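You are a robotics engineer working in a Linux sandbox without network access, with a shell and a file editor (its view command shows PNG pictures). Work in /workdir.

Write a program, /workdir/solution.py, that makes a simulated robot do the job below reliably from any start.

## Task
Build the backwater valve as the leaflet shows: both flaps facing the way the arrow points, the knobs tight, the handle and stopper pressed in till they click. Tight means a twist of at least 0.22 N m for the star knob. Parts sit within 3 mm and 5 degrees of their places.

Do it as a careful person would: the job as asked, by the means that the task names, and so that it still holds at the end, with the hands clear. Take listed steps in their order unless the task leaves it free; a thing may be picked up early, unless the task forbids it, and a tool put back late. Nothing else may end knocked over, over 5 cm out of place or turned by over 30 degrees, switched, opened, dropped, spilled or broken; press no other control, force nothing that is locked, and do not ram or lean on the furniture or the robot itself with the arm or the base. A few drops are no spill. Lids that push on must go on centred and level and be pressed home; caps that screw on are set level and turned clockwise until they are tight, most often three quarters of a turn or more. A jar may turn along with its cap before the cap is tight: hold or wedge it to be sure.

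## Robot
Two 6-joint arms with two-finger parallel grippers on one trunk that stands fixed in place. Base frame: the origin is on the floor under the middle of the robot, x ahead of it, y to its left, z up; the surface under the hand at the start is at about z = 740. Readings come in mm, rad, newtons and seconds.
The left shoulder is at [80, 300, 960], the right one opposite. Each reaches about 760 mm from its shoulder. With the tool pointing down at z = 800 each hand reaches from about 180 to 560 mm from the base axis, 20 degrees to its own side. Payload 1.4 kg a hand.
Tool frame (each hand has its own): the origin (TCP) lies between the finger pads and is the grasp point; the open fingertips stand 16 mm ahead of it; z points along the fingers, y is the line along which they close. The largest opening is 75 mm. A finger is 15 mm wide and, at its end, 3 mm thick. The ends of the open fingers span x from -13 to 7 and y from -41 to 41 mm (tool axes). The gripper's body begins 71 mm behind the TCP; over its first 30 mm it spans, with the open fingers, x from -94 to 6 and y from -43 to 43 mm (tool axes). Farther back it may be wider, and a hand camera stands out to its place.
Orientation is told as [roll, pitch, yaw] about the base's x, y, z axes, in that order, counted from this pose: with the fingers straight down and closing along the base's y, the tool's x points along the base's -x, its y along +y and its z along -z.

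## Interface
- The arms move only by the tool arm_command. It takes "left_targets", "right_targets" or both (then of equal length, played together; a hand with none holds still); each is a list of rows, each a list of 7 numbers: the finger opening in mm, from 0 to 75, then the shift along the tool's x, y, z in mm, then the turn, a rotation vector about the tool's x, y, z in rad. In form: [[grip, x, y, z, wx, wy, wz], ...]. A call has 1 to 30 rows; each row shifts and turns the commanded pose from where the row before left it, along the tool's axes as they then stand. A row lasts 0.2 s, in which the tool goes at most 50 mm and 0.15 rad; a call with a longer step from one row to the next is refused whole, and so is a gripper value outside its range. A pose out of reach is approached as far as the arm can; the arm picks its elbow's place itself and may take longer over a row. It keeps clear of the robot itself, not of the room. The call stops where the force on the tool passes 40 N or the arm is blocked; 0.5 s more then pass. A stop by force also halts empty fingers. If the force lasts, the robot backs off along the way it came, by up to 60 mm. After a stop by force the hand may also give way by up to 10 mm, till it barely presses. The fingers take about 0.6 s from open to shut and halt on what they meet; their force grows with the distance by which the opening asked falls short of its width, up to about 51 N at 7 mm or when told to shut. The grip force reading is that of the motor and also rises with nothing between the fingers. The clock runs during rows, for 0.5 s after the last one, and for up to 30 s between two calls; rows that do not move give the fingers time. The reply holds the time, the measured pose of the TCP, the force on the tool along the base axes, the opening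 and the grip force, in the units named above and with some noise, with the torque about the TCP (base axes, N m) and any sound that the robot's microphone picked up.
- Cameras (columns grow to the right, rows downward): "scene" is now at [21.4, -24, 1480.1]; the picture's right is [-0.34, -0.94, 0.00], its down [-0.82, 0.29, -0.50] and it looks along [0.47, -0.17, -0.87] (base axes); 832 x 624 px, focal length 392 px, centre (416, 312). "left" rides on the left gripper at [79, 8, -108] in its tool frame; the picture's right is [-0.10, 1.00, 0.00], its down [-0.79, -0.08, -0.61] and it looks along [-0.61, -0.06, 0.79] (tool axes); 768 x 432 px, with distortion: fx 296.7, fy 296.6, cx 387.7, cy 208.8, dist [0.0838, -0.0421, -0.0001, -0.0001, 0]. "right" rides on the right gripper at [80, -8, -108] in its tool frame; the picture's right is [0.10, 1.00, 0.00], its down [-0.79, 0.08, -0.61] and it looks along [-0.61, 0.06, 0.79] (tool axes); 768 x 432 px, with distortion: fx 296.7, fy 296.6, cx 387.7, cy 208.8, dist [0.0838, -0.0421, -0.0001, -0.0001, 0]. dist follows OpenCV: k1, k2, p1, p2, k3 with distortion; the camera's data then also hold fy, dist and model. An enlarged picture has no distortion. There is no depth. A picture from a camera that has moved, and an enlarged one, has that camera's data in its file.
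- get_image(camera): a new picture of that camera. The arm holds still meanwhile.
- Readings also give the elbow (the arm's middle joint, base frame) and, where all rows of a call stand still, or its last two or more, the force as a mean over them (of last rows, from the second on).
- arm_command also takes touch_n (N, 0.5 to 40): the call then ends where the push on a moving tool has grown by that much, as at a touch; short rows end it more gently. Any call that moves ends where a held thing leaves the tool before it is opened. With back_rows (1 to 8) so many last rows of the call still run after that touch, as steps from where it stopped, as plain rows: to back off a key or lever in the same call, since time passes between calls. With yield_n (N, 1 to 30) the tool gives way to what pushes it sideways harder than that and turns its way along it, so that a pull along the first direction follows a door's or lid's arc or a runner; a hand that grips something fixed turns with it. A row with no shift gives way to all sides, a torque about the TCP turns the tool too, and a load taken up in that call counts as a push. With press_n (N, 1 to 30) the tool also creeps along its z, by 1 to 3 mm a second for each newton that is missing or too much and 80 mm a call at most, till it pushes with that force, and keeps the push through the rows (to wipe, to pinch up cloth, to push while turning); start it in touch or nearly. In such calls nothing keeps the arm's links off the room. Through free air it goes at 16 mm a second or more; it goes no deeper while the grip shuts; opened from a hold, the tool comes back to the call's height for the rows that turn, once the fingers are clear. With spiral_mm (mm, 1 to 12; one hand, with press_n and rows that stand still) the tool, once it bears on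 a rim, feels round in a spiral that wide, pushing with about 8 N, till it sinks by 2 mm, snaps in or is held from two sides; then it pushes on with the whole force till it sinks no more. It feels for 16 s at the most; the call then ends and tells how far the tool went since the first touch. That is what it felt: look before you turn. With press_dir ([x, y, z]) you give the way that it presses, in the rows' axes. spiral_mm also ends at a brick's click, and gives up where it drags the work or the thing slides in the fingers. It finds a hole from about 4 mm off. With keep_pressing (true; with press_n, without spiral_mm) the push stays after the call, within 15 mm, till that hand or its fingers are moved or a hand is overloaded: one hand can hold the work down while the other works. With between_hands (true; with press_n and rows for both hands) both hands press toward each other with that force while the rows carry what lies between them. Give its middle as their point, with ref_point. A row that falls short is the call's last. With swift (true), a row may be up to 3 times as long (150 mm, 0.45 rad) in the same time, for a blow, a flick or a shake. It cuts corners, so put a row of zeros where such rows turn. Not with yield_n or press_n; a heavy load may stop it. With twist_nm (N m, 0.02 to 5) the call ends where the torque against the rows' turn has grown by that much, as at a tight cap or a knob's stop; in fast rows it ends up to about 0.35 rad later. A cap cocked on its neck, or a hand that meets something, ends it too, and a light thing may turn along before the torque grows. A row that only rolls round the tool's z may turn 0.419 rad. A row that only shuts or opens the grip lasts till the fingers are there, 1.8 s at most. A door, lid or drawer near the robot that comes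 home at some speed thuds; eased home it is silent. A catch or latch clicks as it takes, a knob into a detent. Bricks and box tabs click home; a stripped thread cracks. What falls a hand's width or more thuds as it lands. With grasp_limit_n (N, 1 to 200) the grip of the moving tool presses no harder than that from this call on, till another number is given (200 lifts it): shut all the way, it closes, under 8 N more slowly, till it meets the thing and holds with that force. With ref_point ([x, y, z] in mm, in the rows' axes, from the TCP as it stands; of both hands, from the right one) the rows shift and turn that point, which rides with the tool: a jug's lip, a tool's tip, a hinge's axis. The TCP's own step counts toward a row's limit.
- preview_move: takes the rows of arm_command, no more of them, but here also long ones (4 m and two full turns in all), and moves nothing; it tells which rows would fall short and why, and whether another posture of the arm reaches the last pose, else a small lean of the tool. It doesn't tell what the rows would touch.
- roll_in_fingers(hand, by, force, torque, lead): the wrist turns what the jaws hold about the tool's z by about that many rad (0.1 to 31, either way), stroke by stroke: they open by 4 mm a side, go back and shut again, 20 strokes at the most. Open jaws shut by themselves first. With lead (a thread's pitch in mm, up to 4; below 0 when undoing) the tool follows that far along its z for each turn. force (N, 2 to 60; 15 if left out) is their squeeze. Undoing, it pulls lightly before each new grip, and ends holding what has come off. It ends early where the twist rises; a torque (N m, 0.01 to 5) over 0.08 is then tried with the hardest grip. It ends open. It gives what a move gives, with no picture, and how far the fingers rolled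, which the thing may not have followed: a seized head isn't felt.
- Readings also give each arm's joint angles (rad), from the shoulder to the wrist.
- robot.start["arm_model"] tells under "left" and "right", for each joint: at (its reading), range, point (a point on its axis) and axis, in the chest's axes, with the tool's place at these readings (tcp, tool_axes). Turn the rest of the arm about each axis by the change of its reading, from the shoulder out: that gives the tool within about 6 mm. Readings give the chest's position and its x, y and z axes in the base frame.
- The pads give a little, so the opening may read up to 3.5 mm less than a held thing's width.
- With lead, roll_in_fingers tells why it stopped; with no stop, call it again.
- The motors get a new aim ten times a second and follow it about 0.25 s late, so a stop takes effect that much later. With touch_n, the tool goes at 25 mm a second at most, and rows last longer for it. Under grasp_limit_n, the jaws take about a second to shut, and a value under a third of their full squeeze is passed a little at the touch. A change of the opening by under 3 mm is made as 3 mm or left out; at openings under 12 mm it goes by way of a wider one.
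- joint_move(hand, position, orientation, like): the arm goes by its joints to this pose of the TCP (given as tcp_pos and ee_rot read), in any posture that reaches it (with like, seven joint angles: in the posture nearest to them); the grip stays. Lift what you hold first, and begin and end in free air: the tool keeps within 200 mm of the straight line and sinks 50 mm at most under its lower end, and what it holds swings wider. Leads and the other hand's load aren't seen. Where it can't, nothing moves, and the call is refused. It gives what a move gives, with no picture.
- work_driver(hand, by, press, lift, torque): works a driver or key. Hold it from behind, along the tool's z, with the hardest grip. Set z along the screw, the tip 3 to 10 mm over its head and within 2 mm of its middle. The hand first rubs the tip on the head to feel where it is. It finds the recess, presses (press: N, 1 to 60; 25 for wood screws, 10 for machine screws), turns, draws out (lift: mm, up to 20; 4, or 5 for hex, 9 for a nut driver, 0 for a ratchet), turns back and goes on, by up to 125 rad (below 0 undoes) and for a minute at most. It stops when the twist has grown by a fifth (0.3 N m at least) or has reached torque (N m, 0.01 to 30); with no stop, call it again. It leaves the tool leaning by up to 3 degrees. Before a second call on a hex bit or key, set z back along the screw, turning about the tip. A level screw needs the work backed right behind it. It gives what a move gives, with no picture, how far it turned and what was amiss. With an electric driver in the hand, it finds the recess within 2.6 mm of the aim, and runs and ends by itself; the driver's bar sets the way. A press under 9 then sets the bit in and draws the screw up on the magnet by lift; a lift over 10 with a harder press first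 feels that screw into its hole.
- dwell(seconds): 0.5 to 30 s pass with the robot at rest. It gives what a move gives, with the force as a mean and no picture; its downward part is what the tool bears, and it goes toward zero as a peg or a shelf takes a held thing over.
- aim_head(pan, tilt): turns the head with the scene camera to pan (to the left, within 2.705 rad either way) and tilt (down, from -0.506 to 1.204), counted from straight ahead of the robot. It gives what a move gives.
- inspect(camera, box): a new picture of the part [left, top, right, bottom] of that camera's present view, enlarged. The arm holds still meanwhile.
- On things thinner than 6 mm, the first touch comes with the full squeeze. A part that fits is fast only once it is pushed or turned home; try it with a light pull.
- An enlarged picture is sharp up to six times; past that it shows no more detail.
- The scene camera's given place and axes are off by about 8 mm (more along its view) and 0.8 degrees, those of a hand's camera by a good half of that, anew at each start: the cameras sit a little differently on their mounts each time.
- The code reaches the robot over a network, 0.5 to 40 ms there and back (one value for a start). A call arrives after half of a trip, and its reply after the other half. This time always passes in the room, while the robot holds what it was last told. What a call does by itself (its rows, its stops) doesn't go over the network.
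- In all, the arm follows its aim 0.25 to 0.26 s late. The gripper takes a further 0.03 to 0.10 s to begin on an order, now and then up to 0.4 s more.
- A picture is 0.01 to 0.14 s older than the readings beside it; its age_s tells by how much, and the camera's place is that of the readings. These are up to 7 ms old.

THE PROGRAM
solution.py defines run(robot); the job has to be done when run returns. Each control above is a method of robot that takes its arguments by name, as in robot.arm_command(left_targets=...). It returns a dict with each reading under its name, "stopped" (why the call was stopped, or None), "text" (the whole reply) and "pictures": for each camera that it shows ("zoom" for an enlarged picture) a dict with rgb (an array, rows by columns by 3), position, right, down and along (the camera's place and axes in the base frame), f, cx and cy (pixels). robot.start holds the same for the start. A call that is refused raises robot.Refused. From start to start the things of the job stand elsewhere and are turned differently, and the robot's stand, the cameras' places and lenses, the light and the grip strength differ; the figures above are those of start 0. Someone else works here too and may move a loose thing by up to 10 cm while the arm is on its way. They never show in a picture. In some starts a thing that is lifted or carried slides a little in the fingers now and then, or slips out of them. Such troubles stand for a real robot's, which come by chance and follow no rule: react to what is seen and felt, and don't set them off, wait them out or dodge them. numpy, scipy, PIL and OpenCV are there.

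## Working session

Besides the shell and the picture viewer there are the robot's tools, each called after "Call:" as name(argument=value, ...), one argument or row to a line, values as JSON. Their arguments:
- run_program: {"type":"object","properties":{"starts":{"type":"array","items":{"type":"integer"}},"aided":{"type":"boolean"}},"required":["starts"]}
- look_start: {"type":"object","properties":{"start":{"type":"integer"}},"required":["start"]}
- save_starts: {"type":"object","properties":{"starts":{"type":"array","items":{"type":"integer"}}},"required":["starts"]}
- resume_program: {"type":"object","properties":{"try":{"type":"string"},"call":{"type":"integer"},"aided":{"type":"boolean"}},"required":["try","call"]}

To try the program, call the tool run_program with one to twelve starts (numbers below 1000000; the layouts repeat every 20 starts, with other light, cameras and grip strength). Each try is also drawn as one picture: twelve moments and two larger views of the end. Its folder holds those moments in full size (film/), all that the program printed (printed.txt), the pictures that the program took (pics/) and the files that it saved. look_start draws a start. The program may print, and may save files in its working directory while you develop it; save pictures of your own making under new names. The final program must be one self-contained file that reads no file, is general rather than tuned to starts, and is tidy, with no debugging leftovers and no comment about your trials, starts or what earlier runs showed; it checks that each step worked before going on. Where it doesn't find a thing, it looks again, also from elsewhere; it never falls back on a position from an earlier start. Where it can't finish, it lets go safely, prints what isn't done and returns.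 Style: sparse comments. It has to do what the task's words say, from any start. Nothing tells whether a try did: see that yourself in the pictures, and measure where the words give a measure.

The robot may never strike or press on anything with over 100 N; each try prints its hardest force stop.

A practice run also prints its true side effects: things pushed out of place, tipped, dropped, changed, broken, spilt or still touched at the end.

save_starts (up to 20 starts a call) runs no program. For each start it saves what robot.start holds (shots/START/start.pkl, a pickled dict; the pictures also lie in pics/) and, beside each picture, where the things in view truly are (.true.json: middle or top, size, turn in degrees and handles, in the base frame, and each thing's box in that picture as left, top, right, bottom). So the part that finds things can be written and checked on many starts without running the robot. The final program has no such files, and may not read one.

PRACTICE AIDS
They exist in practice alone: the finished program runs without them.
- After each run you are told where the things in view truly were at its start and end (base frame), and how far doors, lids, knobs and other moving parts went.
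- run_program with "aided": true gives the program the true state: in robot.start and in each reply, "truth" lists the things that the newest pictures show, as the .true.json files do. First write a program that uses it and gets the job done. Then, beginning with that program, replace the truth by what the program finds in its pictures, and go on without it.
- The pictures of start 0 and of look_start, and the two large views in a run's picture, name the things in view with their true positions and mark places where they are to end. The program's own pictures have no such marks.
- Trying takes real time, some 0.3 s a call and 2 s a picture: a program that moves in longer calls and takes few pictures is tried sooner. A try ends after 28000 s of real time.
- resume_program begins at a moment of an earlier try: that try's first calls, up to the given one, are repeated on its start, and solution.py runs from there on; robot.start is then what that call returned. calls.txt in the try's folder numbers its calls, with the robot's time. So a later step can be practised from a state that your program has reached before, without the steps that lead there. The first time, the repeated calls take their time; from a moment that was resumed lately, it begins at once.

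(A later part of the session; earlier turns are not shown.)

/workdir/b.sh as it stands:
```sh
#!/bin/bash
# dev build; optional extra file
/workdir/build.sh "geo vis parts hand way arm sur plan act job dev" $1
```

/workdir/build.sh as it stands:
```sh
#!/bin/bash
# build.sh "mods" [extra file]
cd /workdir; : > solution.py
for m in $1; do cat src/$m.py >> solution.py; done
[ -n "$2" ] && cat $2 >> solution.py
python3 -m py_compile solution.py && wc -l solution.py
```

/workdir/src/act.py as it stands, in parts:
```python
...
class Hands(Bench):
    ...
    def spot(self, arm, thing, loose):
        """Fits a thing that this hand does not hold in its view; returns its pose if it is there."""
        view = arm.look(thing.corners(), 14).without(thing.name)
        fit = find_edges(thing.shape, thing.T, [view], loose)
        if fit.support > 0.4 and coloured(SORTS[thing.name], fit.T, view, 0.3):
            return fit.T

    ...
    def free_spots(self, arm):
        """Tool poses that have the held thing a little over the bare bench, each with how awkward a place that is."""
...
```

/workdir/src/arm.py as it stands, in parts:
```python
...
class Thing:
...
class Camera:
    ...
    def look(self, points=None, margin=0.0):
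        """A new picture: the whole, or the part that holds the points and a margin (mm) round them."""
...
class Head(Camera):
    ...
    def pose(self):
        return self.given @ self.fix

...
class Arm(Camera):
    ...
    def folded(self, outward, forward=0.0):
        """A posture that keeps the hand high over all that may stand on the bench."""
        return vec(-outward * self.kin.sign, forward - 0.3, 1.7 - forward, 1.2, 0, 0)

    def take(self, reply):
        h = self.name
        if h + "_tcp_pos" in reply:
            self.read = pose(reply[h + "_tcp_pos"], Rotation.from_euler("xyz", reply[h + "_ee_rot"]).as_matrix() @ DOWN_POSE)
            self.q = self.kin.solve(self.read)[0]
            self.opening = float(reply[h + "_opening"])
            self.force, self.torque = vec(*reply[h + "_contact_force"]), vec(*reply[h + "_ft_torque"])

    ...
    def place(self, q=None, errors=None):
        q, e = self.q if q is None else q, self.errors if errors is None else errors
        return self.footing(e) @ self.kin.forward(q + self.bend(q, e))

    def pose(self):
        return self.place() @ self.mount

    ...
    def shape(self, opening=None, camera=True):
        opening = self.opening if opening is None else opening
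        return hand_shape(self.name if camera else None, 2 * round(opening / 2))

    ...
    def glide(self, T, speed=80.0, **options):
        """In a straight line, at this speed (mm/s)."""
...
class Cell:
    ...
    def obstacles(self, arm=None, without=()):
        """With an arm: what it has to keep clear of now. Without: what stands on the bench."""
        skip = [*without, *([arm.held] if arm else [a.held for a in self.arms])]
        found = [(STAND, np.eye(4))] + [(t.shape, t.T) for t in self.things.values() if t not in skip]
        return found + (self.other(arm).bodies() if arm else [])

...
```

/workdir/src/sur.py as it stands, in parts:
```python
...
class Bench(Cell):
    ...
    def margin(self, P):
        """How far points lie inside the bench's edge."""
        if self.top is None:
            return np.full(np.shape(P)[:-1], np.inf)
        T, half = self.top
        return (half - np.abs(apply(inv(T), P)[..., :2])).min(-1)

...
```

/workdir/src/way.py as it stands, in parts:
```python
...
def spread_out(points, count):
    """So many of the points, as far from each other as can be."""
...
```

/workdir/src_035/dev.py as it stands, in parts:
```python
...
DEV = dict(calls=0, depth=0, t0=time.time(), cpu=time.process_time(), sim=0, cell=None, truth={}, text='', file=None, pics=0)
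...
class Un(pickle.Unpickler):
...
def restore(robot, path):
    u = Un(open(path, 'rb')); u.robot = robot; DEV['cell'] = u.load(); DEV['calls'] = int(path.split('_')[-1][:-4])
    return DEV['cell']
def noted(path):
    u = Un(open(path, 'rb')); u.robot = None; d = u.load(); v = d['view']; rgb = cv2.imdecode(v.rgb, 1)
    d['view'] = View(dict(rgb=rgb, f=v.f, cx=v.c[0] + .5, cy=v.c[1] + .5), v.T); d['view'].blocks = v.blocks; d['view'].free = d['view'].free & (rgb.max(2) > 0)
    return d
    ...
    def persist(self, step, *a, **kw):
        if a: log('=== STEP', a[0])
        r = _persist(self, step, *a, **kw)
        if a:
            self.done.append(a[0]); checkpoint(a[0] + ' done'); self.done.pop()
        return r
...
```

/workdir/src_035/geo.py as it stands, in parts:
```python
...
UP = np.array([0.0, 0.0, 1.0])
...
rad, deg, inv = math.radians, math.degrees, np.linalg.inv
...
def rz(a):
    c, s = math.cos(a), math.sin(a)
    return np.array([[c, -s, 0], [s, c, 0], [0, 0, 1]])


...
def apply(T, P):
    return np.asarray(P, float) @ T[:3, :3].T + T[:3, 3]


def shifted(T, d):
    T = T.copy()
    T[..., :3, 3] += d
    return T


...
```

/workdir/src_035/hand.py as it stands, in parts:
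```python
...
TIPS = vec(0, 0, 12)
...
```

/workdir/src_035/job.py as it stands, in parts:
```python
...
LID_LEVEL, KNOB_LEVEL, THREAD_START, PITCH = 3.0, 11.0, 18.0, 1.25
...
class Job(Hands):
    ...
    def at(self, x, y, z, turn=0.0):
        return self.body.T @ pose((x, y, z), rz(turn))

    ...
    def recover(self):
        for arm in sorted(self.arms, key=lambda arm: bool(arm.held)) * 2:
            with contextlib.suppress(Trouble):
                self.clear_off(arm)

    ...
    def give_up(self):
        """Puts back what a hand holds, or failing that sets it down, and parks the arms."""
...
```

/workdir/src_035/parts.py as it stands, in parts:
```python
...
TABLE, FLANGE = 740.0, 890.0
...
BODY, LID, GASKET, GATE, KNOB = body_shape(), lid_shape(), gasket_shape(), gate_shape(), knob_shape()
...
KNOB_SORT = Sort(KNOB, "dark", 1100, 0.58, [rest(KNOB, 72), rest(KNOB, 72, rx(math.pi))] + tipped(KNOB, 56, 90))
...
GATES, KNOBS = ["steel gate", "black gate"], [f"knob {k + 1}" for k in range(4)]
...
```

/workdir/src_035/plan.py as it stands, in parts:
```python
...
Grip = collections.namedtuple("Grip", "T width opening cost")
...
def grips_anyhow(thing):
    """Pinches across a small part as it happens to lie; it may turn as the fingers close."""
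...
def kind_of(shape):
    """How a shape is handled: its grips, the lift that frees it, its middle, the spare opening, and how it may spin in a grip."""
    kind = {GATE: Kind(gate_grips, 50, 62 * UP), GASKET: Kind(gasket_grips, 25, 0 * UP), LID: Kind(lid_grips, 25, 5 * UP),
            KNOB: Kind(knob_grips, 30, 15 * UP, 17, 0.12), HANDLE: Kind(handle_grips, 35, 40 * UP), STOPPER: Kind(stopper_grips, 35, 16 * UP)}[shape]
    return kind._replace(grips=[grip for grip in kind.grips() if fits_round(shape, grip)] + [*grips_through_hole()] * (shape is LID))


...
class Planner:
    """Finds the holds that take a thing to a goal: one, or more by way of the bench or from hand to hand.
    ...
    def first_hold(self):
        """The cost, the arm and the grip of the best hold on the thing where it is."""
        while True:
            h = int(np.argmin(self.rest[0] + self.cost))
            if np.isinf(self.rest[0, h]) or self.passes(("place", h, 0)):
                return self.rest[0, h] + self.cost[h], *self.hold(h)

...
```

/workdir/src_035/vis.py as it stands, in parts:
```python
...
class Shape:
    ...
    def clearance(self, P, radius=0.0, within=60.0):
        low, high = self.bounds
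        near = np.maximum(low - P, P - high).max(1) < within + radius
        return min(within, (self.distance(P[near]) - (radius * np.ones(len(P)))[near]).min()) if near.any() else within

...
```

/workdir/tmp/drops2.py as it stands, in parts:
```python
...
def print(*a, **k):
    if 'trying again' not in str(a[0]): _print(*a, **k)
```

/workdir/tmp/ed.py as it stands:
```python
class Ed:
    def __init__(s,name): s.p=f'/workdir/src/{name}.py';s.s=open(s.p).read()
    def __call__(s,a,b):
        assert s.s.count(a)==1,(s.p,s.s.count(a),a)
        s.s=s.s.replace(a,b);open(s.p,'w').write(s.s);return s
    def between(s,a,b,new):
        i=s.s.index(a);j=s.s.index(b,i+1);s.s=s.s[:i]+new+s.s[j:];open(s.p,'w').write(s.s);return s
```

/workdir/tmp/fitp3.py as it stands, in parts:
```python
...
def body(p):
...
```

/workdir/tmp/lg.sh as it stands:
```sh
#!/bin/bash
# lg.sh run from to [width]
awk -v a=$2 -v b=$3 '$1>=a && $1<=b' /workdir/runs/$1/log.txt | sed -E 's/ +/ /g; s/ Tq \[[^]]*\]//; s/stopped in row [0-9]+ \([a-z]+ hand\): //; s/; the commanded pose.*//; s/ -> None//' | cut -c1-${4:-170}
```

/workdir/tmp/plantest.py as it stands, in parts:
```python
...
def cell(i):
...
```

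```bash
cd /workdir; cat tmp/mc.py; cat tmp/lay.py | head -20
```

```text
import sys; A=sys.argv; sys.argv=A[:1]
s=open('/workdir/tmp/plantest.py').read(); exec(s[:s.index("if __name__")])
s=open('/workdir/tmp/vd.py').read(); exec(s[s.index('class Stop'):s.rindex("if __name__")])
rng=np.random.default_rng(int(A[3]) if len(A)>3 else 0)
for i in (map(int,A[1].split(',')) if A[1]!='all' else LAY):
    c=cell(i)
    for n in ['steel gate','black gate','gasket','lid']+KNOBS+['handle','stopper']:
        if n not in c.things: continue
        G=goals(c,n); th=c.things[n]; home=th.T; hm=th.middle()
        if any(o in n for o in A[2].split(',')):
            rests=SORTS[n].rests[1:] if th.shape in (GATE,LID,GASKET) else SORTS[n].rests
            for _ in range(300):
                f=rng.uniform(0.4 if th.shape is LID else 0,0.75); p=(hm+(G[0][1][0][:3,3]-hm)*f)[:2]+rng.normal(size=2)*(35+70*f)
                T=pose((*p,0),rz(rng.uniform(0,6.3)))@rests[rng.integers(len(rests))][0]; P=apply(T,th.shape.cloud)
                if c.margin(P).min()>0 and all(sh.clearance(apply(inv(O),P))>0.5 for sh,O in c.obstacles(without=[th])): break
            th.T=T; t=time.time(); at=apply(inv(c.body.T),th.middle())[:2].round().astype(int)
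            ok,out=vloop(c,n)
            print('OK ' if ok else 'BAD',i,n[:7],at,f't{deg(tilt_of(T)):.0f} r{min(math.dist(p,a.kin.base[:2]) for a in c.arms):.0f}',len(out)-1,out[-1][:75],f'{time.time()-t:.0f}s',flush=True)
        c.things[n].T=G[0][1][-1] if n!='gasket' else c.body.T
import sys,json,pickle,os; sys.path.insert(0,'/workdir/src')
from geo import *
np.set_printoptions(precision=1,suppress=True,linewidth=170)
LAY={}
for i in range(20):
    if not os.path.exists(f'/workdir/shots/{i}'): continue
    seen={}
    for c in ['scene','left','right']:
        for t in json.load(open(f'/workdir/shots/{i}/pics/000_{c}.true.json'))['things']:
            seen[(t['name'],tuple(t['centre']))]=t
    L={}
    for t in seen.values(): L.setdefault(t['name'],[]).append(t)
    b=L['lever block'][0];y=rad(b['yaw'])
    p=vec(*b['centre'][:2],890)+rz(y+math.pi/2)@vec(155,250,0)
    L['body']=pose(p,rz(y));LAY[i]=L
st=pickle.load(open('/workdir/shots/0/start.pkl','rb'))
K={h:Kinematics(st,h) for h in ('left','right')}
def P(t,z): return pose((*t['centre'][:2],z),rz(rad(t['yaw'])))
def mg(h,Ts): return min(K[h].solve(T)[1] for T in Ts)
```

```bash
cd /workdir; cat > tmp/map1.py <<'EOF'
import sys; A=sys.argv; sys.argv=A[:1]
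s=open('/workdir/tmp/plantest.py').read(); exec(s[:s.index("if __name__")])
rng=np.random.default_rng(0)
for i in map(int,A[1].split(',')):
    c=cell(i); print('--',i,'body',c.body.T[:2,3].round(),[apply(inv(c.body.T),a.kin.base)[:2].round() for a in c.arms]); t=time.time()
    for n in GATES+KNOBS+['handle','stopper','gasket']: c.things.pop(n,None)
    c.things['lid'].T=c.at(0,0,3)
    for y in range(320,-261,-50):
        row=''
        for x in range(-550,551,40):
            T=pose((*c.at(x,y,0)[:2,3],0),rz(rng.uniform(0,6.3)))@KNOB_SORT.rests[1+rng.integers(3)][0]; th=Thing('knob 1',KNOB,T); P=apply(T,KNOB.cloud)
            if not all(sh.clearance(apply(inv(O),P))>0.5 for sh,O in c.obstacles()): row+='#'; continue
            cost=Planner(c,th,[],grips_anyhow(th)).first_hold()[0]
            row+='.' if cost<5 else 'o' if np.isfinite(cost) else 'X'
        print(f'{y:5d}',row)
    print(round(time.time()-t))
EOF
(python3 tmp/map1.py 3,13 > tmp/o1.txt &); python3 tmp/map1.py 0,15 > tmp/o2.txt; sleep 15; paste tmp/o1.txt tmp/o2.txt
```

```text
-- 3 body [570.  10.] [array([-290., -510.]), array([ 310., -510.])]	-- 0 body [ 470. -340.] [array([-640., -410.]), array([ -40., -410.])]
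  320 XXXXXXXXXXXXXXXX############	  320 XXXXXXXXXXXXXXXXXX##########
  270 XXXXXX#XXXXXXXXX############	  270 ..XXXXXXXX.Xo.oXoX##########
  220 XXXXX####XXXXXXXX##########X	  220 ......X...X........#########
  170 XXo.#####XXXXXXXXo.X.X.####X	  170 ............XXo.X......X####
  120 X.....###.XXXXXXXX..........	  120 ....###....XXXXXXX.......XXX
   70 .........o########X.........	   70 ...#####.o########X.......XX
   20 ..........#########.........	   20 ....###...#########........X
  -30 ....#.....#########.........	  -30 ......#...#########........X
  -80 ....#..#..########..........	  -80 ....##.#..########..........
 -130 ...#####...........###......	 -130 ....####...........###......
 -180 ...#..##...........###......	 -180 ....#X###..........###......
 -230 ......#.....................	 -230 ....#..#....................
23	38
-- 13 body [361. 445.] [array([-110., -316.]), array([ 314., -740.])]	-- 15 body [ 374. -432.] [array([-295., -740.]), array([ 129., -316.])]
  320 XXXXX..........############X	  320 XXXXXXXXXX.X...o############
  270 XX.............############X	  270 XXXXXXXX........###########X
  220 ........#.......###########X	  220 XXXXXXX.o.........#########X
  170 ....#####.............####XX	  170 XXXX#####..............####.
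  120 .....####...XX.Xo........XXX	  120 XXXX.####..o.XXXo...........
   70 .....####.########o.......XX	   70 XXX.o###.X########..........
   20 .........X#########........X	   20 XXX......X#########.........
  -30 ..........#########........X	  -30 Xo....#..##########.........
  -80 .....#..#.########..........	  -80 X....###.#########..........
 -130 .....####..X.......###......	 -130 ....##.##........Xo###......
 -180 .....##.####X......###......	 -180 .......#........X#####......
 -230 ......#.X####Xo.............	 -230 ..............o######.......
35	34
```

```bash
cd /workdir; cat > tmp/e40.py <<'EOF'
def run(robot):
    job = restore(robot, '/workdir/runs/036_start84/state_264.pkl'); DEV['calls'] = 298
    a, lid = job.arms[0], job.things['lid']
    d = noted('/workdir/runs/036_start84/n0287_regard_LID.pkl'); lid.T = d['fit'].T
    tool = d['view'].T @ inv(a.mount)
    for arm in job.arms: arm.take(robot.start); arm.aim = arm.read; arm.local = np.eye(4)
    a.grip = 0.0; a.held = lid; a.grasp = a.taken = inv(tool) @ lid.T
    a.hold = Grip(inv(a.grasp), 23.5, 37, 5.0); lid.home = lid.T; lid.T = a.place() @ a.grasp
    del job.things['block']
    job.before = job.head.look()
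    job.recover()
    try:
        job.persist(job.fit_cover, 'lid', LID_LEVEL, LID_LEVEL, (0,))
        print('lid on')
    except Trouble as why: print('Stopped', why); job.give_up()
EOF
./b.sh tmp/e40.py
```

```text
3098 solution.py
```

Call:
resume_program(
  try="036_start84",
  call=298,
)

```text
start 84: the program ran to its end; ended at 807 s after 85 calls; force stops 5, the hardest at 54 N; side effects: none; picture: runs/037_start84/film.png
truly, at the start (base frame, mm): steel flap gate middle [273.0, 640.0, 815.0], turned -157.0 degrees; black flap gate middle [338.0, 668.0, 815.0], turned -157.0 degrees; lid gasket middle [155.0, 467.0, 757.0], turned -27.0 degrees; backwater valve lid middle [672.0, 136.0, 758.0], turned 129.0 degrees; star knob middle [441.0, 176.0, 753.0], turned 56.0 degrees; star knob middle [344.0, 135.0, 753.0], turned -94.0 degrees; star knob middle [264.0, 307.0, 753.0], turned 86.0 degrees; locking handle middle [459.0, 26.0, 752.0], turned -146.0 degrees; test stopper middle [621.0, -30.0, 756.0], turned 175.0 degrees; lever block middle [499.0, 88.0, 757.0], turned -45.0 degrees; backwater valve leaflet middle [845.0, 381.0, 873.0], turned -56.0 degrees; gasket rest middle [155.0, 467.0, 748.0], turned -27.0 degrees
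truly, at the end (base frame, mm): steel flap gate middle [401.0, 406.0, 823.0], turned -45.0 degrees; lid gasket middle [431.0, 375.0, 891.0], turned 135.0 degrees; backwater valve lid middle [432.0, 375.0, 911.0], turned -45.0 degrees; star knob middle [441.0, 176.0, 753.0], turned 56.0 degrees; star knob middle [344.0, 135.0, 753.0], turned -94.0 degrees; star knob middle [264.0, 307.0, 753.0], turned 86.0 degrees; locking handle middle [459.0, 26.0, 752.0], turned -146.0 degrees; test stopper middle [621.0, -30.0, 756.0], turned 175.0 degrees; gasket rest middle [155.0, 467.0, 748.0], turned -27.0 degrees; gate rack middle [313.0, 669.0, 762.0], turned 25.0 degrees
the lid is not where it should be; trying again
lid on
```

```bash
cd /workdir; tmp/lg.sh 037_start84 298 335 200 | grep -v "review\|^.* search\|scan" | head -90
```

```text
 299 0s recover
 299 0s clear_off right
 299 0s clear_off left
 300 0s ~ regard LID sup 0.19 n 485 moved [ 1.3 2.4 0.9 -6.5 1.3 0.8]
 300 0s ~ regard LID sup 0.19 n 513 moved [ 1. 5.4 -3.7 -6. 1. 0.9]
 300 0s check_swing left left
 301 0s ~ check_swing LID sup 0.10 n 378 moved [-2. -1.8 -6.6 5.7 -1.4 -0.1]
 301 0s ~ check_swing LID sup 0.11 n 367 moved [-0.1 1.1 -8.8 6.9 -1.6 -0.7]
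 301 0s ~ check_swing LID sup 0.09 n 364 moved [-1.6 -3.1 -4.9 5.8 -1.1 -0.4]
 301 0s ~ check_swing LID sup 0.09 n 445 moved [-0.4 -2.2 -1.9 -2.3 0.5 0.8]
 301 0s ~ check_swing LID sup 0.11 n 441 moved [ 3. 6.4 -2.9 -7.6 1. 1.6]
 301 0s ~ check_swing LID sup 0.20 n 430 moved [ 0.7 6.9 -4.1 -5.3 0.3 1. ]
 301 0s ~ check_swing LID sup 0.20 n 424 moved [ 1.3 5.4 -0.9 8.2 -2.7 -0.5]
 301 0s ~ check_swing LID sup 0.12 n 382 moved [-3. -4.6 -2.8 2.7 -0.5 -0.7]
 301 0s ~ check_swing LID sup 0.20 n 253 moved [-1.8 -6. -5.9 -1.9 0.7 1. ]
 301 0s ~ check_swing LID sup 0.16 n 258 moved [-3.7 -1.2 -4.3 11. -2.5 -0.3]
 301 0s ~ check_swing LID sup 0.08 n 213 moved [ 0.4 0. -3.4 0.7 -0.6 -0. ]
 302 632s L glide <-187.0,10.9,107.2 y-59 t164> 40 | at [-192.3 14.3 104.2] lag [-1.4 6. -2.8] open 23.0 F [-0. 1. -4.] 
 302 632s set_down left
 302 632s route top 955 ends 955 833 hazard 1.2 max 3.7
 303 639s STOPPED the force on the tool passed its limit at 50 N (the readings are from after the stop)
 303 639s TROUBLE in travel : the left arm was stopped on its way: the force on the tool passed its limit at 50 N (the readings are from after the stop)
 303 639s TROUBLE in set_down : the left arm was stopped on its way: the force on the tool passed its limit at 50 N (the readings are from after the stop)
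 303 639s TROUBLE in clear_off : the left arm was stopped on its way: the force on the tool passed its limit at 50 N (the readings are from after the stop)
 303 639s clear_off right
 303 639s clear_off left
 304 639s ~ regard LID sup 0.19 n 484 moved [ 0.9 2. 2. -5.2 0.9 1.1]
 304 639s ~ regard LID sup 0.19 n 479 moved [ 0.7 2.3 1.6 -5.3 0.9 1.1]
 304 639s check_swing left left
 305 639s ~ check_swing LID sup 0.19 n 422 moved [-4.2 -9.5 -1.6 15.1 -3.3 -0.7]
 305 639s ~ check_swing LID sup 0.09 n 370 moved [-0.4 -2.9 -5.7 1.7 -0.4 -0.1]
 305 639s ~ check_swing LID sup 0.09 n 358 moved [-1.1 -5.4 -2.4 5.5 -1. -0.6]
 305 639s ~ check_swing LID sup 0.09 n 453 moved [ 0.3 -1.6 -2.4 -7.2 1.2 1. ]
 305 639s ~ check_swing LID sup 0.09 n 449 moved [ 0.2 1.8 -5.7 -1.5 0.2 0.4]
 305 639s ~ check_swing LID sup 0.19 n 432 moved [-1.2 6.1 -4. -5.3 0.3 0.9]
 305 639s ~ check_swing LID sup 0.17 n 422 moved [-1.6 6.5 -2.8 6.6 -2. -1.1]
 305 639s ~ check_swing LID sup 0.16 n 391 moved [-1.1 -8.6 -9.5 -0.1 -0. 0.7]
 305 639s ~ check_swing LID sup 0.24 n 273 moved [-0.7 -6.7 -2.6 -3.1 0. 1.4]
 305 639s ~ check_swing LID sup 0.22 n 277 moved [-1.7 -0.7 -2.2 10.2 -2.2 -1.1]
 305 639s ~ check_swing LID sup 0.08 n 224 moved [ 0.8 -2.6 -4.1 -3.4 0.9 0.2]
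 306 642s L glide <-217.1,29.2,100.2 y-57 t170> 40 | at [-222.3 32.1 97.5] lag [-1.6 5.7 -2.6] open 23.0 F [-1. -1. -4.] 
 306 642s set_down left
 306 642s route top 942 ends 942 800 hazard 0.9 max 2.5
 307 652s L travel <-255.0,168.7,-56.2 y-128 t162> | at [-265.9 162.5 -35.4] lag [-12.5 3.4 20.8] open 23.0 F [-8. 3. 33.] 
 308 652s STOPPED the force on the tool passed its limit at 46 N (the readings are from after the stop)
 308 652s L glide <-255.0,168.7,-90.2 y-128 t162> 15 touch_n=6 -> the force on the tool passed its limit at 46 N (the readings | at [-269.4 165.1 -25.7] lag [0. 0. 0.] open 23.0 F [-3. 2. 14.] 
 309 654s L fingers 48.50 | at [-266.6 162. -35.5] lag [ 0. -4.1 -10.3] open 47.9 F [0. 1. 0.] 
 310 655s L glide <-270.2,155.8,14.0 y-126 t164> | at [-268.9 155.7 11.5] lag [ 0.9 -1. -2.6] open 47.9 F [ 0. 0. -0.] 
 311 659s L travel [ 1.2 -0.3 1.7 1.2 0. 0. ] | at [-288.5 -81.6 183.5] lag [0. 3.2 0.4] open 47.9 F [0. 1. 1.] 
 311 659s === STEP lid
 311 659s locate lid <-0.0,0.0,3.0 y0 t0> [1.5 1.5 6. 0.02 0.02 0.01]
 311 659s examine lid <-0.0,0.0,3.0 y0 t0> [1.5 1.5 6. 0.02 0.02 0.01]
 312 659s ~ examine LID sup 0.42 n 934 moved [ 0.2 0. -8.2 -0.4 0.9 0.2]
 313 662s L travel [ 0.7 -0.04 1.56 1.31 0.44 -0.56] 50 | at [-77.2 -52.2 183.5] lag [-1.8 -1.6 -1. ] open 47.9 F [-1. -0. -2.] 
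 314 662s ~ set_by_valve shape sup 0.86 n 818 moved [ 1. -0.1 -1. -0.2 0. -0.2]
 315 666s L travel [ 1.2 -0.3 1.7 1.2 0. 0. ] | at [-285.6 -82.7 182.1] lag [ 1.6 0.3 -1.2] open 47.9 F [0. 1. 1.] 
 315 666s ~ examine LID sup 0.40 n 431 moved [ 1.3 0.3 -8.8 -1.2 1. -0.4]
 316 673s R travel [ 0.66 0.69 0.73 1.01 -0.74 0.78] 50 | at [ 149.6 -216.8 208.9] lag [ 0.5 -0.7 -0.1] open 15.5 F [-2. -1. -0.] 
 317 673s ~ set_by_valve shape sup 0.80 n 822 moved [-0.2 1. -0.4 -0.1 -0. 0.1]
 318 680s R travel [-1.2 -0.3 1.7 1.2 0. 0. ] | at [ 452.8 -838.2 192.8] lag [ 2.4 -0.3 1.4] open 15.5 F [ 0. -1. 0.] 
 318 680s ~ examine LID sup 0.53 n 464 moved [-0.7 1.9 -9.3 -0.6 -0.2 -0.4]
 318 680s `examine -> False 
 319 680s guesses BLOCK . -> (fit0.80/75 fit0.79/75 fit0.58/41 fit0.53/41 fit0.42/47 fit0.39/51 fit0.34/74) 
 319 680s confirm block BLOCK scene fit0.80/75
 320 680s ~ way BLOCK sup 0.81 n 455 share [1. 0.48] <249.8,-152.6,-150.4 y-90 t0>
 320 680s `confirm -> block 
 320 680s `locate -> lid cpu 2.7
 320 680s put lid ((0 (<-0.0,0.0,42.0 y0 t0> <-0.0,0.0,25.0 y0 t0> <-0.0,0.0,3.0 y0 t0>))) [..] 4
 320 680s PLAN lid 0.0 cpu 0.0: (take left w14([-3,2,15] 8)) put <-0.0,0.0,3.0 y0 t0>
 320 680s take lid left w14([-3,2,15] 8)
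 320 680s grab lid left w14([-3,2,15] 8)
 321 682s L fingers 34 | at [-286.1 -83.6 182.3] lag [ 0.6 -0. -0.9] open 34.0 F [1. 0. 0.] 
 322 686s L travel <-5.3,-2.8,82.3 y-90 t173> | at [-5.3 -2.5 82.6] lag [0.2 0.2 0.3] open 34.0 F [-1. -1. -0.] 
 323 686s ~ spot LID sup 0.21 n 289 moved [-2.9 -5.8 -2.5 0.3 0.3 0.6]
 323 686s spot left lid (8 8 2.50 0.01 0.01 0.10) 
 324 686s rummage lid left .
 325 686s ~ way LID sup 0.28 n 73 share [0.22 0.88] <-397.5,42.8,-150.3 y-156 t0>
 325 686s guesses LID . -> () 
 325 686s TROUBLE in grab : the lid is not where it should be
 325 686s TROUBLE in take : the lid is not where it should be
 325 686s TROUBLE in put : the lid is not where it should be
 325 686s recover
 325 686s clear_off left
 326 695s L travel [ 1.2 -0.3 1.7 1.2 0. 0. ] | at [-286.4 -83.1 183.5] lag [0.8 0.5 0.3] open 34.0 F [ 1. -0. 2.] 
 326 695s clear_off right
 326 695s clear_off left
 326 695s clear_off right
 326 695s locate lid <-0.0,0.0,3.0 y0 t0> [1.5 1.5 6. 0.02 0.02 0.01]
 326 695s examine lid <-0.0,0.0,3.0 y0 t0> [1.5 1.5 6. 0.02 0.02 0.01]
 327 695s ~ examine LID sup 0.40 n 874 moved [ -0.1 0.2 -10.5 0.3 -0.3 -0. ]
```

```bash
cd /workdir; cat > tmp/p3.py <<'EOF'
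exec(open('/workdir/tmp/ed.py').read())
e=Ed('arm')
e('''        return apply(self.grasp, self.held.shape.cloud) if self.held else None
''','''        """The held thing's points in tool axes; of one that sits askew, a ball round all places that it may have swung to."""
        if self.held:
            points = apply(self.grasp, self.held.shape.cloud)
            return TIPS + BALL * np.linalg.norm(points - TIPS, axis=1).max() if self.askew else points
''')
e('''BACK_OFF = 60.0
''','''BACK_OFF = 60.0
BALL = spread_out(Rotation.random(2000, 0).apply(UP), 120)
''')
e=Ed('act')
e('''            if self.margin(points).min() > 70 and''','''            if self.margin(points).min() > (0 if arm.askew else 70) and''')
e('''        arm.glide(shifted(T, -34 * UP), 15, touch_n=6)
''','''        arm.glide(shifted(T, (TABLE + 20 - T[2, 3] if arm.askew else -34) * UP), 15, touch_n=6)
''')
EOF
python3 tmp/p3.py; cat > tmp/q5.py <<'EOF'
import sys; A=sys.argv; sys.argv=A[:1]
s=open('/workdir/tmp/plantest.py').read(); exec(s[:s.index("if __name__")])
for i in (0,2,3,4,13,15,18):
    c=cell(i); out=[]
    for n in ('steel gate','gasket','lid','knob 1'):
        th=c.things[n]
        for a in c.arms:
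            for o in c.arms: o.q=o.folded(1.2); o.held=None
            g=kind_of(th.shape).grips[3]; a.held,a.grasp,a.opening,a.askew=th,inv(g.T),g.width,True
            out.append(f"{n[:5]} {a.name[0]} {len(list(c.free_spots(a)))}")
    print(i,out,flush=True)
EOF
python3 tmp/q5.py
```

```text
0 ['steel l 56', 'steel r 37', 'gaske l 1', 'gaske r 3', 'lid l 9', 'lid r 33', 'knob  l 334', 'knob  r 290']
2 ['steel l 56', 'steel r 69', 'gaske l 1', 'gaske r 2', 'lid l 30', 'lid r 85', 'knob  l 406', 'knob  r 416']
3 ['steel l 73', 'steel r 73', 'gaske l 0', 'gaske r 2', 'lid l 37', 'lid r 74', 'knob  l 392', 'knob  r 385']
4 ['steel l 144', 'steel r 0', 'gaske l 2', 'gaske r 0', 'lid l 60', 'lid r 1', 'knob  l 493', 'knob  r 50']
13 ['steel l 136', 'steel r 10', 'gaske l 2', 'gaske r 0', 'lid l 75', 'lid r 1', 'knob  l 541', 'knob  r 43']
15 ['steel l 2', 'steel r 126', 'gaske l 0', 'gaske r 3', 'lid l 1', 'lid r 158', 'knob  l 69', 'knob  r 655']
18 ['steel l 69', 'steel r 39', 'gaske l 0', 'gaske r 3', 'lid l 38', 'lid r 77', 'knob  l 419', 'knob  r 379']
```

```bash
cd /workdir; cat > tmp/p4.py <<'EOF'
exec(open('/workdir/tmp/ed.py').read())
e=Ed('arm')
e("TIPS + BALL * np.linalg","TIPS + 0.85 * BALL * np.linalg")
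e("a ball round all places that it may have swung to","a ball round where it may have swung to")
e=Ed('act')
e('''        name, (_, T) = arm.held.name, min(self.free_spots(arm), key=lambda spot: spot[0], default=(0, None))
        if T is None:
''','''        name, spots = arm.held.name, list(self.free_spots(arm))
        arm.askew = arm.askew and bool(spots)
        _, T = min(spots or self.free_spots(arm), key=lambda spot: spot[0], default=(0, None))
        if T is None:
''')
e("(0 if arm.askew else 70)","(-20 if arm.askew else 70)")
EOF
python3 tmp/p4.py; python3 tmp/q5.py; ./b.sh tmp/e40.py
```

```text
0 ['steel l 150', 'steel r 78', 'gaske l 0', 'gaske r 9', 'lid l 61', 'lid r 83', 'knob  l 366', 'knob  r 353']
2 ['steel l 122', 'steel r 142', 'gaske l 0', 'gaske r 9', 'lid l 82', 'lid r 157', 'knob  l 465', 'knob  r 510']
3 ['steel l 136', 'steel r 130', 'gaske l 16', 'gaske r 18', 'lid l 94', 'lid r 131', 'knob  l 469', 'knob  r 486']
4 ['steel l 242', 'steel r 2', 'gaske l 5', 'gaske r 0', 'lid l 152', 'lid r 1', 'knob  l 559', 'knob  r 95']
13 ['steel l 216', 'steel r 13', 'gaske l 14', 'gaske r 0', 'lid l 172', 'lid r 3', 'knob  l 626', 'knob  r 89']
15 ['steel l 8', 'steel r 222', 'gaske l 0', 'gaske r 37', 'lid l 6', 'lid r 272', 'knob  l 112', 'knob  r 730']
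18 ['steel l 137', 'steel r 80', 'gaske l 8', 'gaske r 10', 'lid l 94', 'lid r 121', 'knob  l 511', 'knob  r 486']
3104 solution.py
```

Call:
resume_program(
  try="036_start84",
  call=298,
)

```text
start 84: the program ran to its end; ended at 880 s after 126 calls; force stops 1, the hardest at 54 N; side effects: none; picture: runs/038_start84/film.png
truly, at the start (base frame, mm): steel flap gate middle [273.0, 640.0, 815.0], turned -157.0 degrees; black flap gate middle [338.0, 668.0, 815.0], turned -157.0 degrees; lid gasket middle [155.0, 467.0, 757.0], turned -27.0 degrees; backwater valve lid middle [672.0, 136.0, 758.0], turned 129.0 degrees; star knob middle [441.0, 176.0, 753.0], turned 56.0 degrees; star knob middle [344.0, 135.0, 753.0], turned -94.0 degrees; star knob middle [264.0, 307.0, 753.0], turned 86.0 degrees; locking handle middle [459.0, 26.0, 752.0], turned -146.0 degrees; test stopper middle [621.0, -30.0, 756.0], turned 175.0 degrees; lever block middle [499.0, 88.0, 757.0], turned -45.0 degrees; backwater valve leaflet middle [845.0, 381.0, 873.0], turned -56.0 degrees; gasket rest middle [155.0, 467.0, 748.0], turned -27.0 degrees
truly, at the end (base frame, mm): backwater valve lid middle [431.0, 375.0, 911.0], turned -45.0 degrees; star knob middle [441.0, 176.0, 753.0], turned 56.0 degrees; star knob middle [344.0, 135.0, 753.0], turned -94.0 degrees; star knob middle [264.0, 307.0, 753.0], turned 86.0 degrees; locking handle middle [459.0, 26.0, 752.0], turned -146.0 degrees; test stopper middle [621.0, -30.0, 756.0], turned 175.0 degrees; gasket rest middle [155.0, 467.0, 748.0], turned -27.0 degrees; gate rack middle [285.0, 640.0, 762.0], turned 9.0 degrees
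the lid was not gripped; trying again
the left hand met something; trying again
lid on
```

```bash
cd /workdir; tmp/lg.sh 038_start84 302 385 170 | grep -v "review\|^.* search\|scan\|check_swing\|clear_off\|settle\|set_by_valve\|travel \[" | head -75
```

```text
 302 632s L glide <-187.0,10.9,107.2 y-59 t164> 40 | at [-192.4 13.9 104. ] lag [-1.7 5.8 -3.1] open 23.0 F [ 0. 1. -4.] 
 303 634s L glide <-192.4,13.9,129.0 y-58 t162> 40 | at [-198.1 16.9 126.9] lag [-2. 5.9 -2. ] open 23.0 F [-2. -1. -4.] 
 304 635s L glide <-198.1,16.9,151.9 y-57 t160> 40 | at [-203.4 19.1 150.9] lag [-2.2 5.1 -0.9] open 23.0 F [-0. -0. -4.] 
 305 636s L glide <-203.4,19.1,175.9 y-56 t157> 40 | at [-207.9 20.8 174.3] lag [-2. 4.3 -1.6] open 23.0 F [-1. -0. -4.] 
 306 638s L glide <-207.9,20.8,199.3 y-55 t155> 40 | at [-209.5 39. 199.5] lag [11.4 13.5 1.9] open 23.0 F [-0. -1. -5.] 
 306 638s set_down left
 306 638s route top 1075 ends 1075 929 hazard 3.9 max 6.9
 307 647s L travel <-185.2,227.8,49.2 y-100 t123> | at [-191.4 196.2 30.1] lag [-25.3 -16.5 -21. ] open 23.0 F [ 0. 1. -3.] cpu 1.5
 309 656s STOPPED the force on the tool changed by as much as was asked
 309 656s L glide <-185.2,227.8,-130.0 y-100 t123> 15 touch_n=6 -> the force on the tool changed by as much as was asked; the c | at [-183.7 203.3 -61.2] lag [-15.8 -17.8
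 310 657s L fingers 48.50 | at [-184. 202.7 -61.3] lag [-16.3 -18. -0.1] open 49.0 F [0. 2. 0.] 
 311 658s L glide <-188.2,180.1,-16.9 y-95 t125> | at [-188.6 179.1 -18.3] lag [-0.9 -0.3 -1.6] open 49.0 F [ 1. 1. -1.] 
 312 662s === STEP lid
 312 662s locate lid <-0.0,0.0,3.0 y0 t0> [1.5 1.5 6. 0.02 0.02 0.01]
 312 662s examine lid <-0.0,0.0,3.0 y0 t0> [1.5 1.5 6. 0.02 0.02 0.01]
 313 662s ~ examine LID sup 0.37 n 930 moved [ 1.7 1.7 -10.8 -0.5 0.3 -0.2]
 316 672s ~ examine LID sup 0.41 n 352 moved [ 1. -1.7 -9.6 0.2 -0. -0.1]
 319 686s ~ examine LID sup 0.29 n 266 moved [-0. -0. -9.2 -0.7 0.5 -0.1]
 319 686s `examine -> False 
 320 686s rummage lid scene .
 321 686s ~ way LID sup 0.55 n 166 share [0.56 0.94] <-95.4,199.5,-114.9 y-0 t180>
 321 686s `rummage -> lid cpu 4.2
 321 686s guesses BLOCK . -> (fit0.79/75 fit0.79/75 fit0.60/42 fit0.42/51 fit0.40/54 fit0.35/54) 
 321 686s confirm block BLOCK scene fit0.79/75
 322 686s ~ way BLOCK sup 0.81 n 455 share [1. 0.48] <249.8,-152.6,-150.4 y-90 t0>
 322 686s `confirm -> block 
 322 686s `locate -> lid cpu 6.6
 322 686s put lid ((0 (<-0.0,0.0,42.0 y0 t0> <-0.0,0.0,25.0 y0 t0> <-0.0,0.0,3.0 y0 t0>))) [..] 4
 322 686s PLAN lid 32.4 cpu 3.2: (take left w38([-93,0,3] 135)) (pass <250.0,-139.8,69.0 y39 t85> right w14([-3,-4,16] 15)) (pass <105.3,-160.9,28.7 y-103 t57> left w36([
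 322 686s take lid left w38([-93,0,3] 135)
 322 686s grab lid left w38([-93,0,3] 135)
 323 695s L fingers 46 | at [-287. -81.8 183.3] lag [1.2 1.8 0.3] open 45.9 F [1. 1. 0.] 
 324 699s L travel <-204.4,154.7,-62.0 y-90 t135> | at [-203.5 153.7 -62.3] lag [ 0. -1.4 -0.4] open 45.9 F [-0. 0. -0.] 
 325 699s ~ spot LID sup 0.61 n 252 moved [ 8.8 6.2 4.9 1. -0.4 1. ]
 325 699s spot left lid (8 8 4 0.05 0.05 0.10) -> <-93.2,209.8,-110.2 y1 t179> 
 326 702s L glide <-192.6,183.6,-83.7 y-89 t134> 60 touch_n=14 | at [-192. 182.3 -83.3] lag [-0.4 -1.4 0.2] open 45.9 F [-1. -0. -0.] 
 328 703s ~ spot LID sup 0.56 n 212 moved [ 4.1 -2.9 -3.1 -2.8 -0.5 -2.6]
 328 703s spot left lid (8 8 4 0.05 0.05 0.10) -> <-89.1,211.4,-113.5 y-2 t178> 
 328 703s `grab -> False 
 328 703s PLAN lid 32.4 cpu 2.9: (take left w38([-93,0,3] 135)) (pass <250.0,-139.8,69.0 y39 t85> right w14([-3,-4,16] 15)) (pass <105.3,-160.9,28.7 y-103 t57> left w36([
 328 703s take lid left w38([-93,0,3] 135)
 328 703s grab lid left w38([-93,0,3] 135)
 329 707s L fingers 46 | at [-193.2 183.3 -84. ] lag [-0.4 0.1 -0.2] open 45.9 F [0. 0. 0.] 
 330 709s L travel <-199.6,169.6,-63.7 y-90 t135> | at [-199.5 170.3 -64.6] lag [ 0.5 0.4 -0.9] open 45.9 F [ 0. -1. -0.] 
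 331 709s ~ spot LID sup 0.58 n 290 moved [-7.3 5. 5.1 2.6 0.3 1.2]
 331 709s spot left lid (8 8 4 0.05 0.05 0.10) -> <-97.4,209.7,-108.7 y-0 t179> 
 332 711s L glide <-197.5,186.0,-82.7 y-91 t134> 60 touch_n=14 | at [-196.9 185.3 -82.8] lag [ 0.1 -0.9 -0.2] open 45.9 F [-1. -1. 1.] 
 333 711s ~ spot LID sup 0.52 n 198 moved [ 5.4 -3.9 -4.4 -2.3 -0.4 -1.7]
 333 711s spot left lid (8 8 4 0.05 0.05 0.10) -> <-91.5,211.4,-113.3 y-2 t178> 
 334 714s L glide <-185.0,204.9,-109.4 y-90 t135> 25 touch_n=14 | at [-186.3 208.7 -105. ] lag [1.6 3.5 4.7] open 45.9 F [-1. -2. 2.] 
 337 717s L fingers 0 | at [-183.4 201.9 -113.2] lag [-1.3 -3.2 -4. ] open 0.0 F [0. 0. 2.] 
 338 718s L fingers 46 | at [-183.6 204.3 -111.8] lag [ 0.1 -1.4 -2.4] open 46.2 F [-2. 0. 1.] 
 338 718s TROUBLE in clasp : the lid was not gripped
 338 718s TROUBLE in grab : the lid was not gripped
 338 718s TROUBLE in take : the lid was not gripped
 338 718s TROUBLE in put : the lid was not gripped
 338 718s recover
 339 720s L glide <-194.4,195.8,-90.9 y-90 t135> 40 | at [-194.6 193. -94.9] lag [-1.8 -1.6 -4.5] open 46.2 F [ 1. 0. -1.] 
 340 721s L glide <-195.3,183.8,-71.7 y-90 t137> 40 | at [-194.6 181.2 -76.5] lag [-1.1 -2.1 -5.3] open 46.2 F [ 1. 1. -1.] 
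 341 725s locate lid <-0.0,0.0,3.0 y0 t0> [1.5 1.5 6. 0.02 0.02 0.01]
 342 725s `locate -> lid 
 342 725s put lid ((0 (<-0.0,0.0,42.0 y0 t0> <-0.0,0.0,25.0 y0 t0> <-0.0,0.0,3.0 y0 t0>))) [..] 4
 342 725s PLAN lid 35.3 cpu 3.1: (take left w38([-93,0,3] 135)) (pass <250.0,-139.8,69.0 y39 t85> right w14([-3,-4,16] 15)) (pass <105.3,-160.9,28.7 y-103 t57> left w36([
 342 725s take lid left w38([-93,0,3] 135)
 342 725s grab lid left w38([-93,0,3] 135)
 343 730s L fingers 46 | at [-286.9 -82.8 186. ] lag [-0.1 0. 0.1] open 46.2 F [-1. 0. 0.] 
 344 734s L travel <-202.2,170.3,-63.5 y-90 t135> | at [-204.1 168.6 -63. ] lag [-2.6 0.2 0.4] open 46.2 F [-0. -0. 0.] 
 345 734s ~ spot LID sup 0.61 n 292 moved [ 2.3 3.7 2.7 1.8 -0.5 -2.7]
 345 734s spot left lid (8 8 4 0.05 0.05 0.10) -> <-92.5,215.2,-110.7 y-5 t178> 
 346 736s L glide <-193.3,198.5,-86.3 y-94 t134> 60 touch_n=14 | at [-194.8 197.1 -85.8] lag [-2. 0.2 0.4] open 46.2 F [-2. 1. 0.] 
 349 738s ~ spot LID sup 0.57 n 195 moved [ 2.4 -3. -3.1 -2.6 0.2 -2.3]
 349 738s spot left lid (8 8 4 0.05 0.05 0.10) -> <-89.3,215.7,-114.0 y-7 t177> 
 349 738s `grab -> False 
 349 738s PLAN lid 32.5 cpu 3.1: (take left w38([-93,0,3] 135)) (pass <250.0,-139.8,69.0 y39 t85> right w14([-3,-4,16] 15)) (pass <105.3,-160.9,28.7 y-103 t57> left w36([
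 349 738s take lid left w38([-93,0,3] 135)
```

```bash
cd /workdir && ls && cat b.sh build.sh && wc -l src/*.py
```

```text
__pycache__
b.sh
build.sh
dv.py
mont.py
pics
runs
shots
solution.py
src
src_029
src_032
src_034
src_035
src_ctx3
src_ctx8
start0
tmp
#!/bin/bash
# dev build; optional extra file
/workdir/build.sh "geo vis parts hand way arm sur plan act job dev" $1
#!/bin/bash
# build.sh "mods" [extra file]
cd /workdir; : > solution.py
for m in $1; do cat src/$m.py >> solution.py; done
[ -n "$2" ] && cat $2 >> solution.py
python3 -m py_compile solution.py && wc -l solution.py
   433 src/act.py
   344 src/arm.py
   178 src/dev.py
    53 src/dev0.py
   195 src/geo.py
    58 src/hand.py
   403 src/job.py
   149 src/parts.py
   336 src/plan.py
   388 src/sur.py
   471 src/vis.py
   134 src/way.py
   130 src/wayd.py
  3272 total
```

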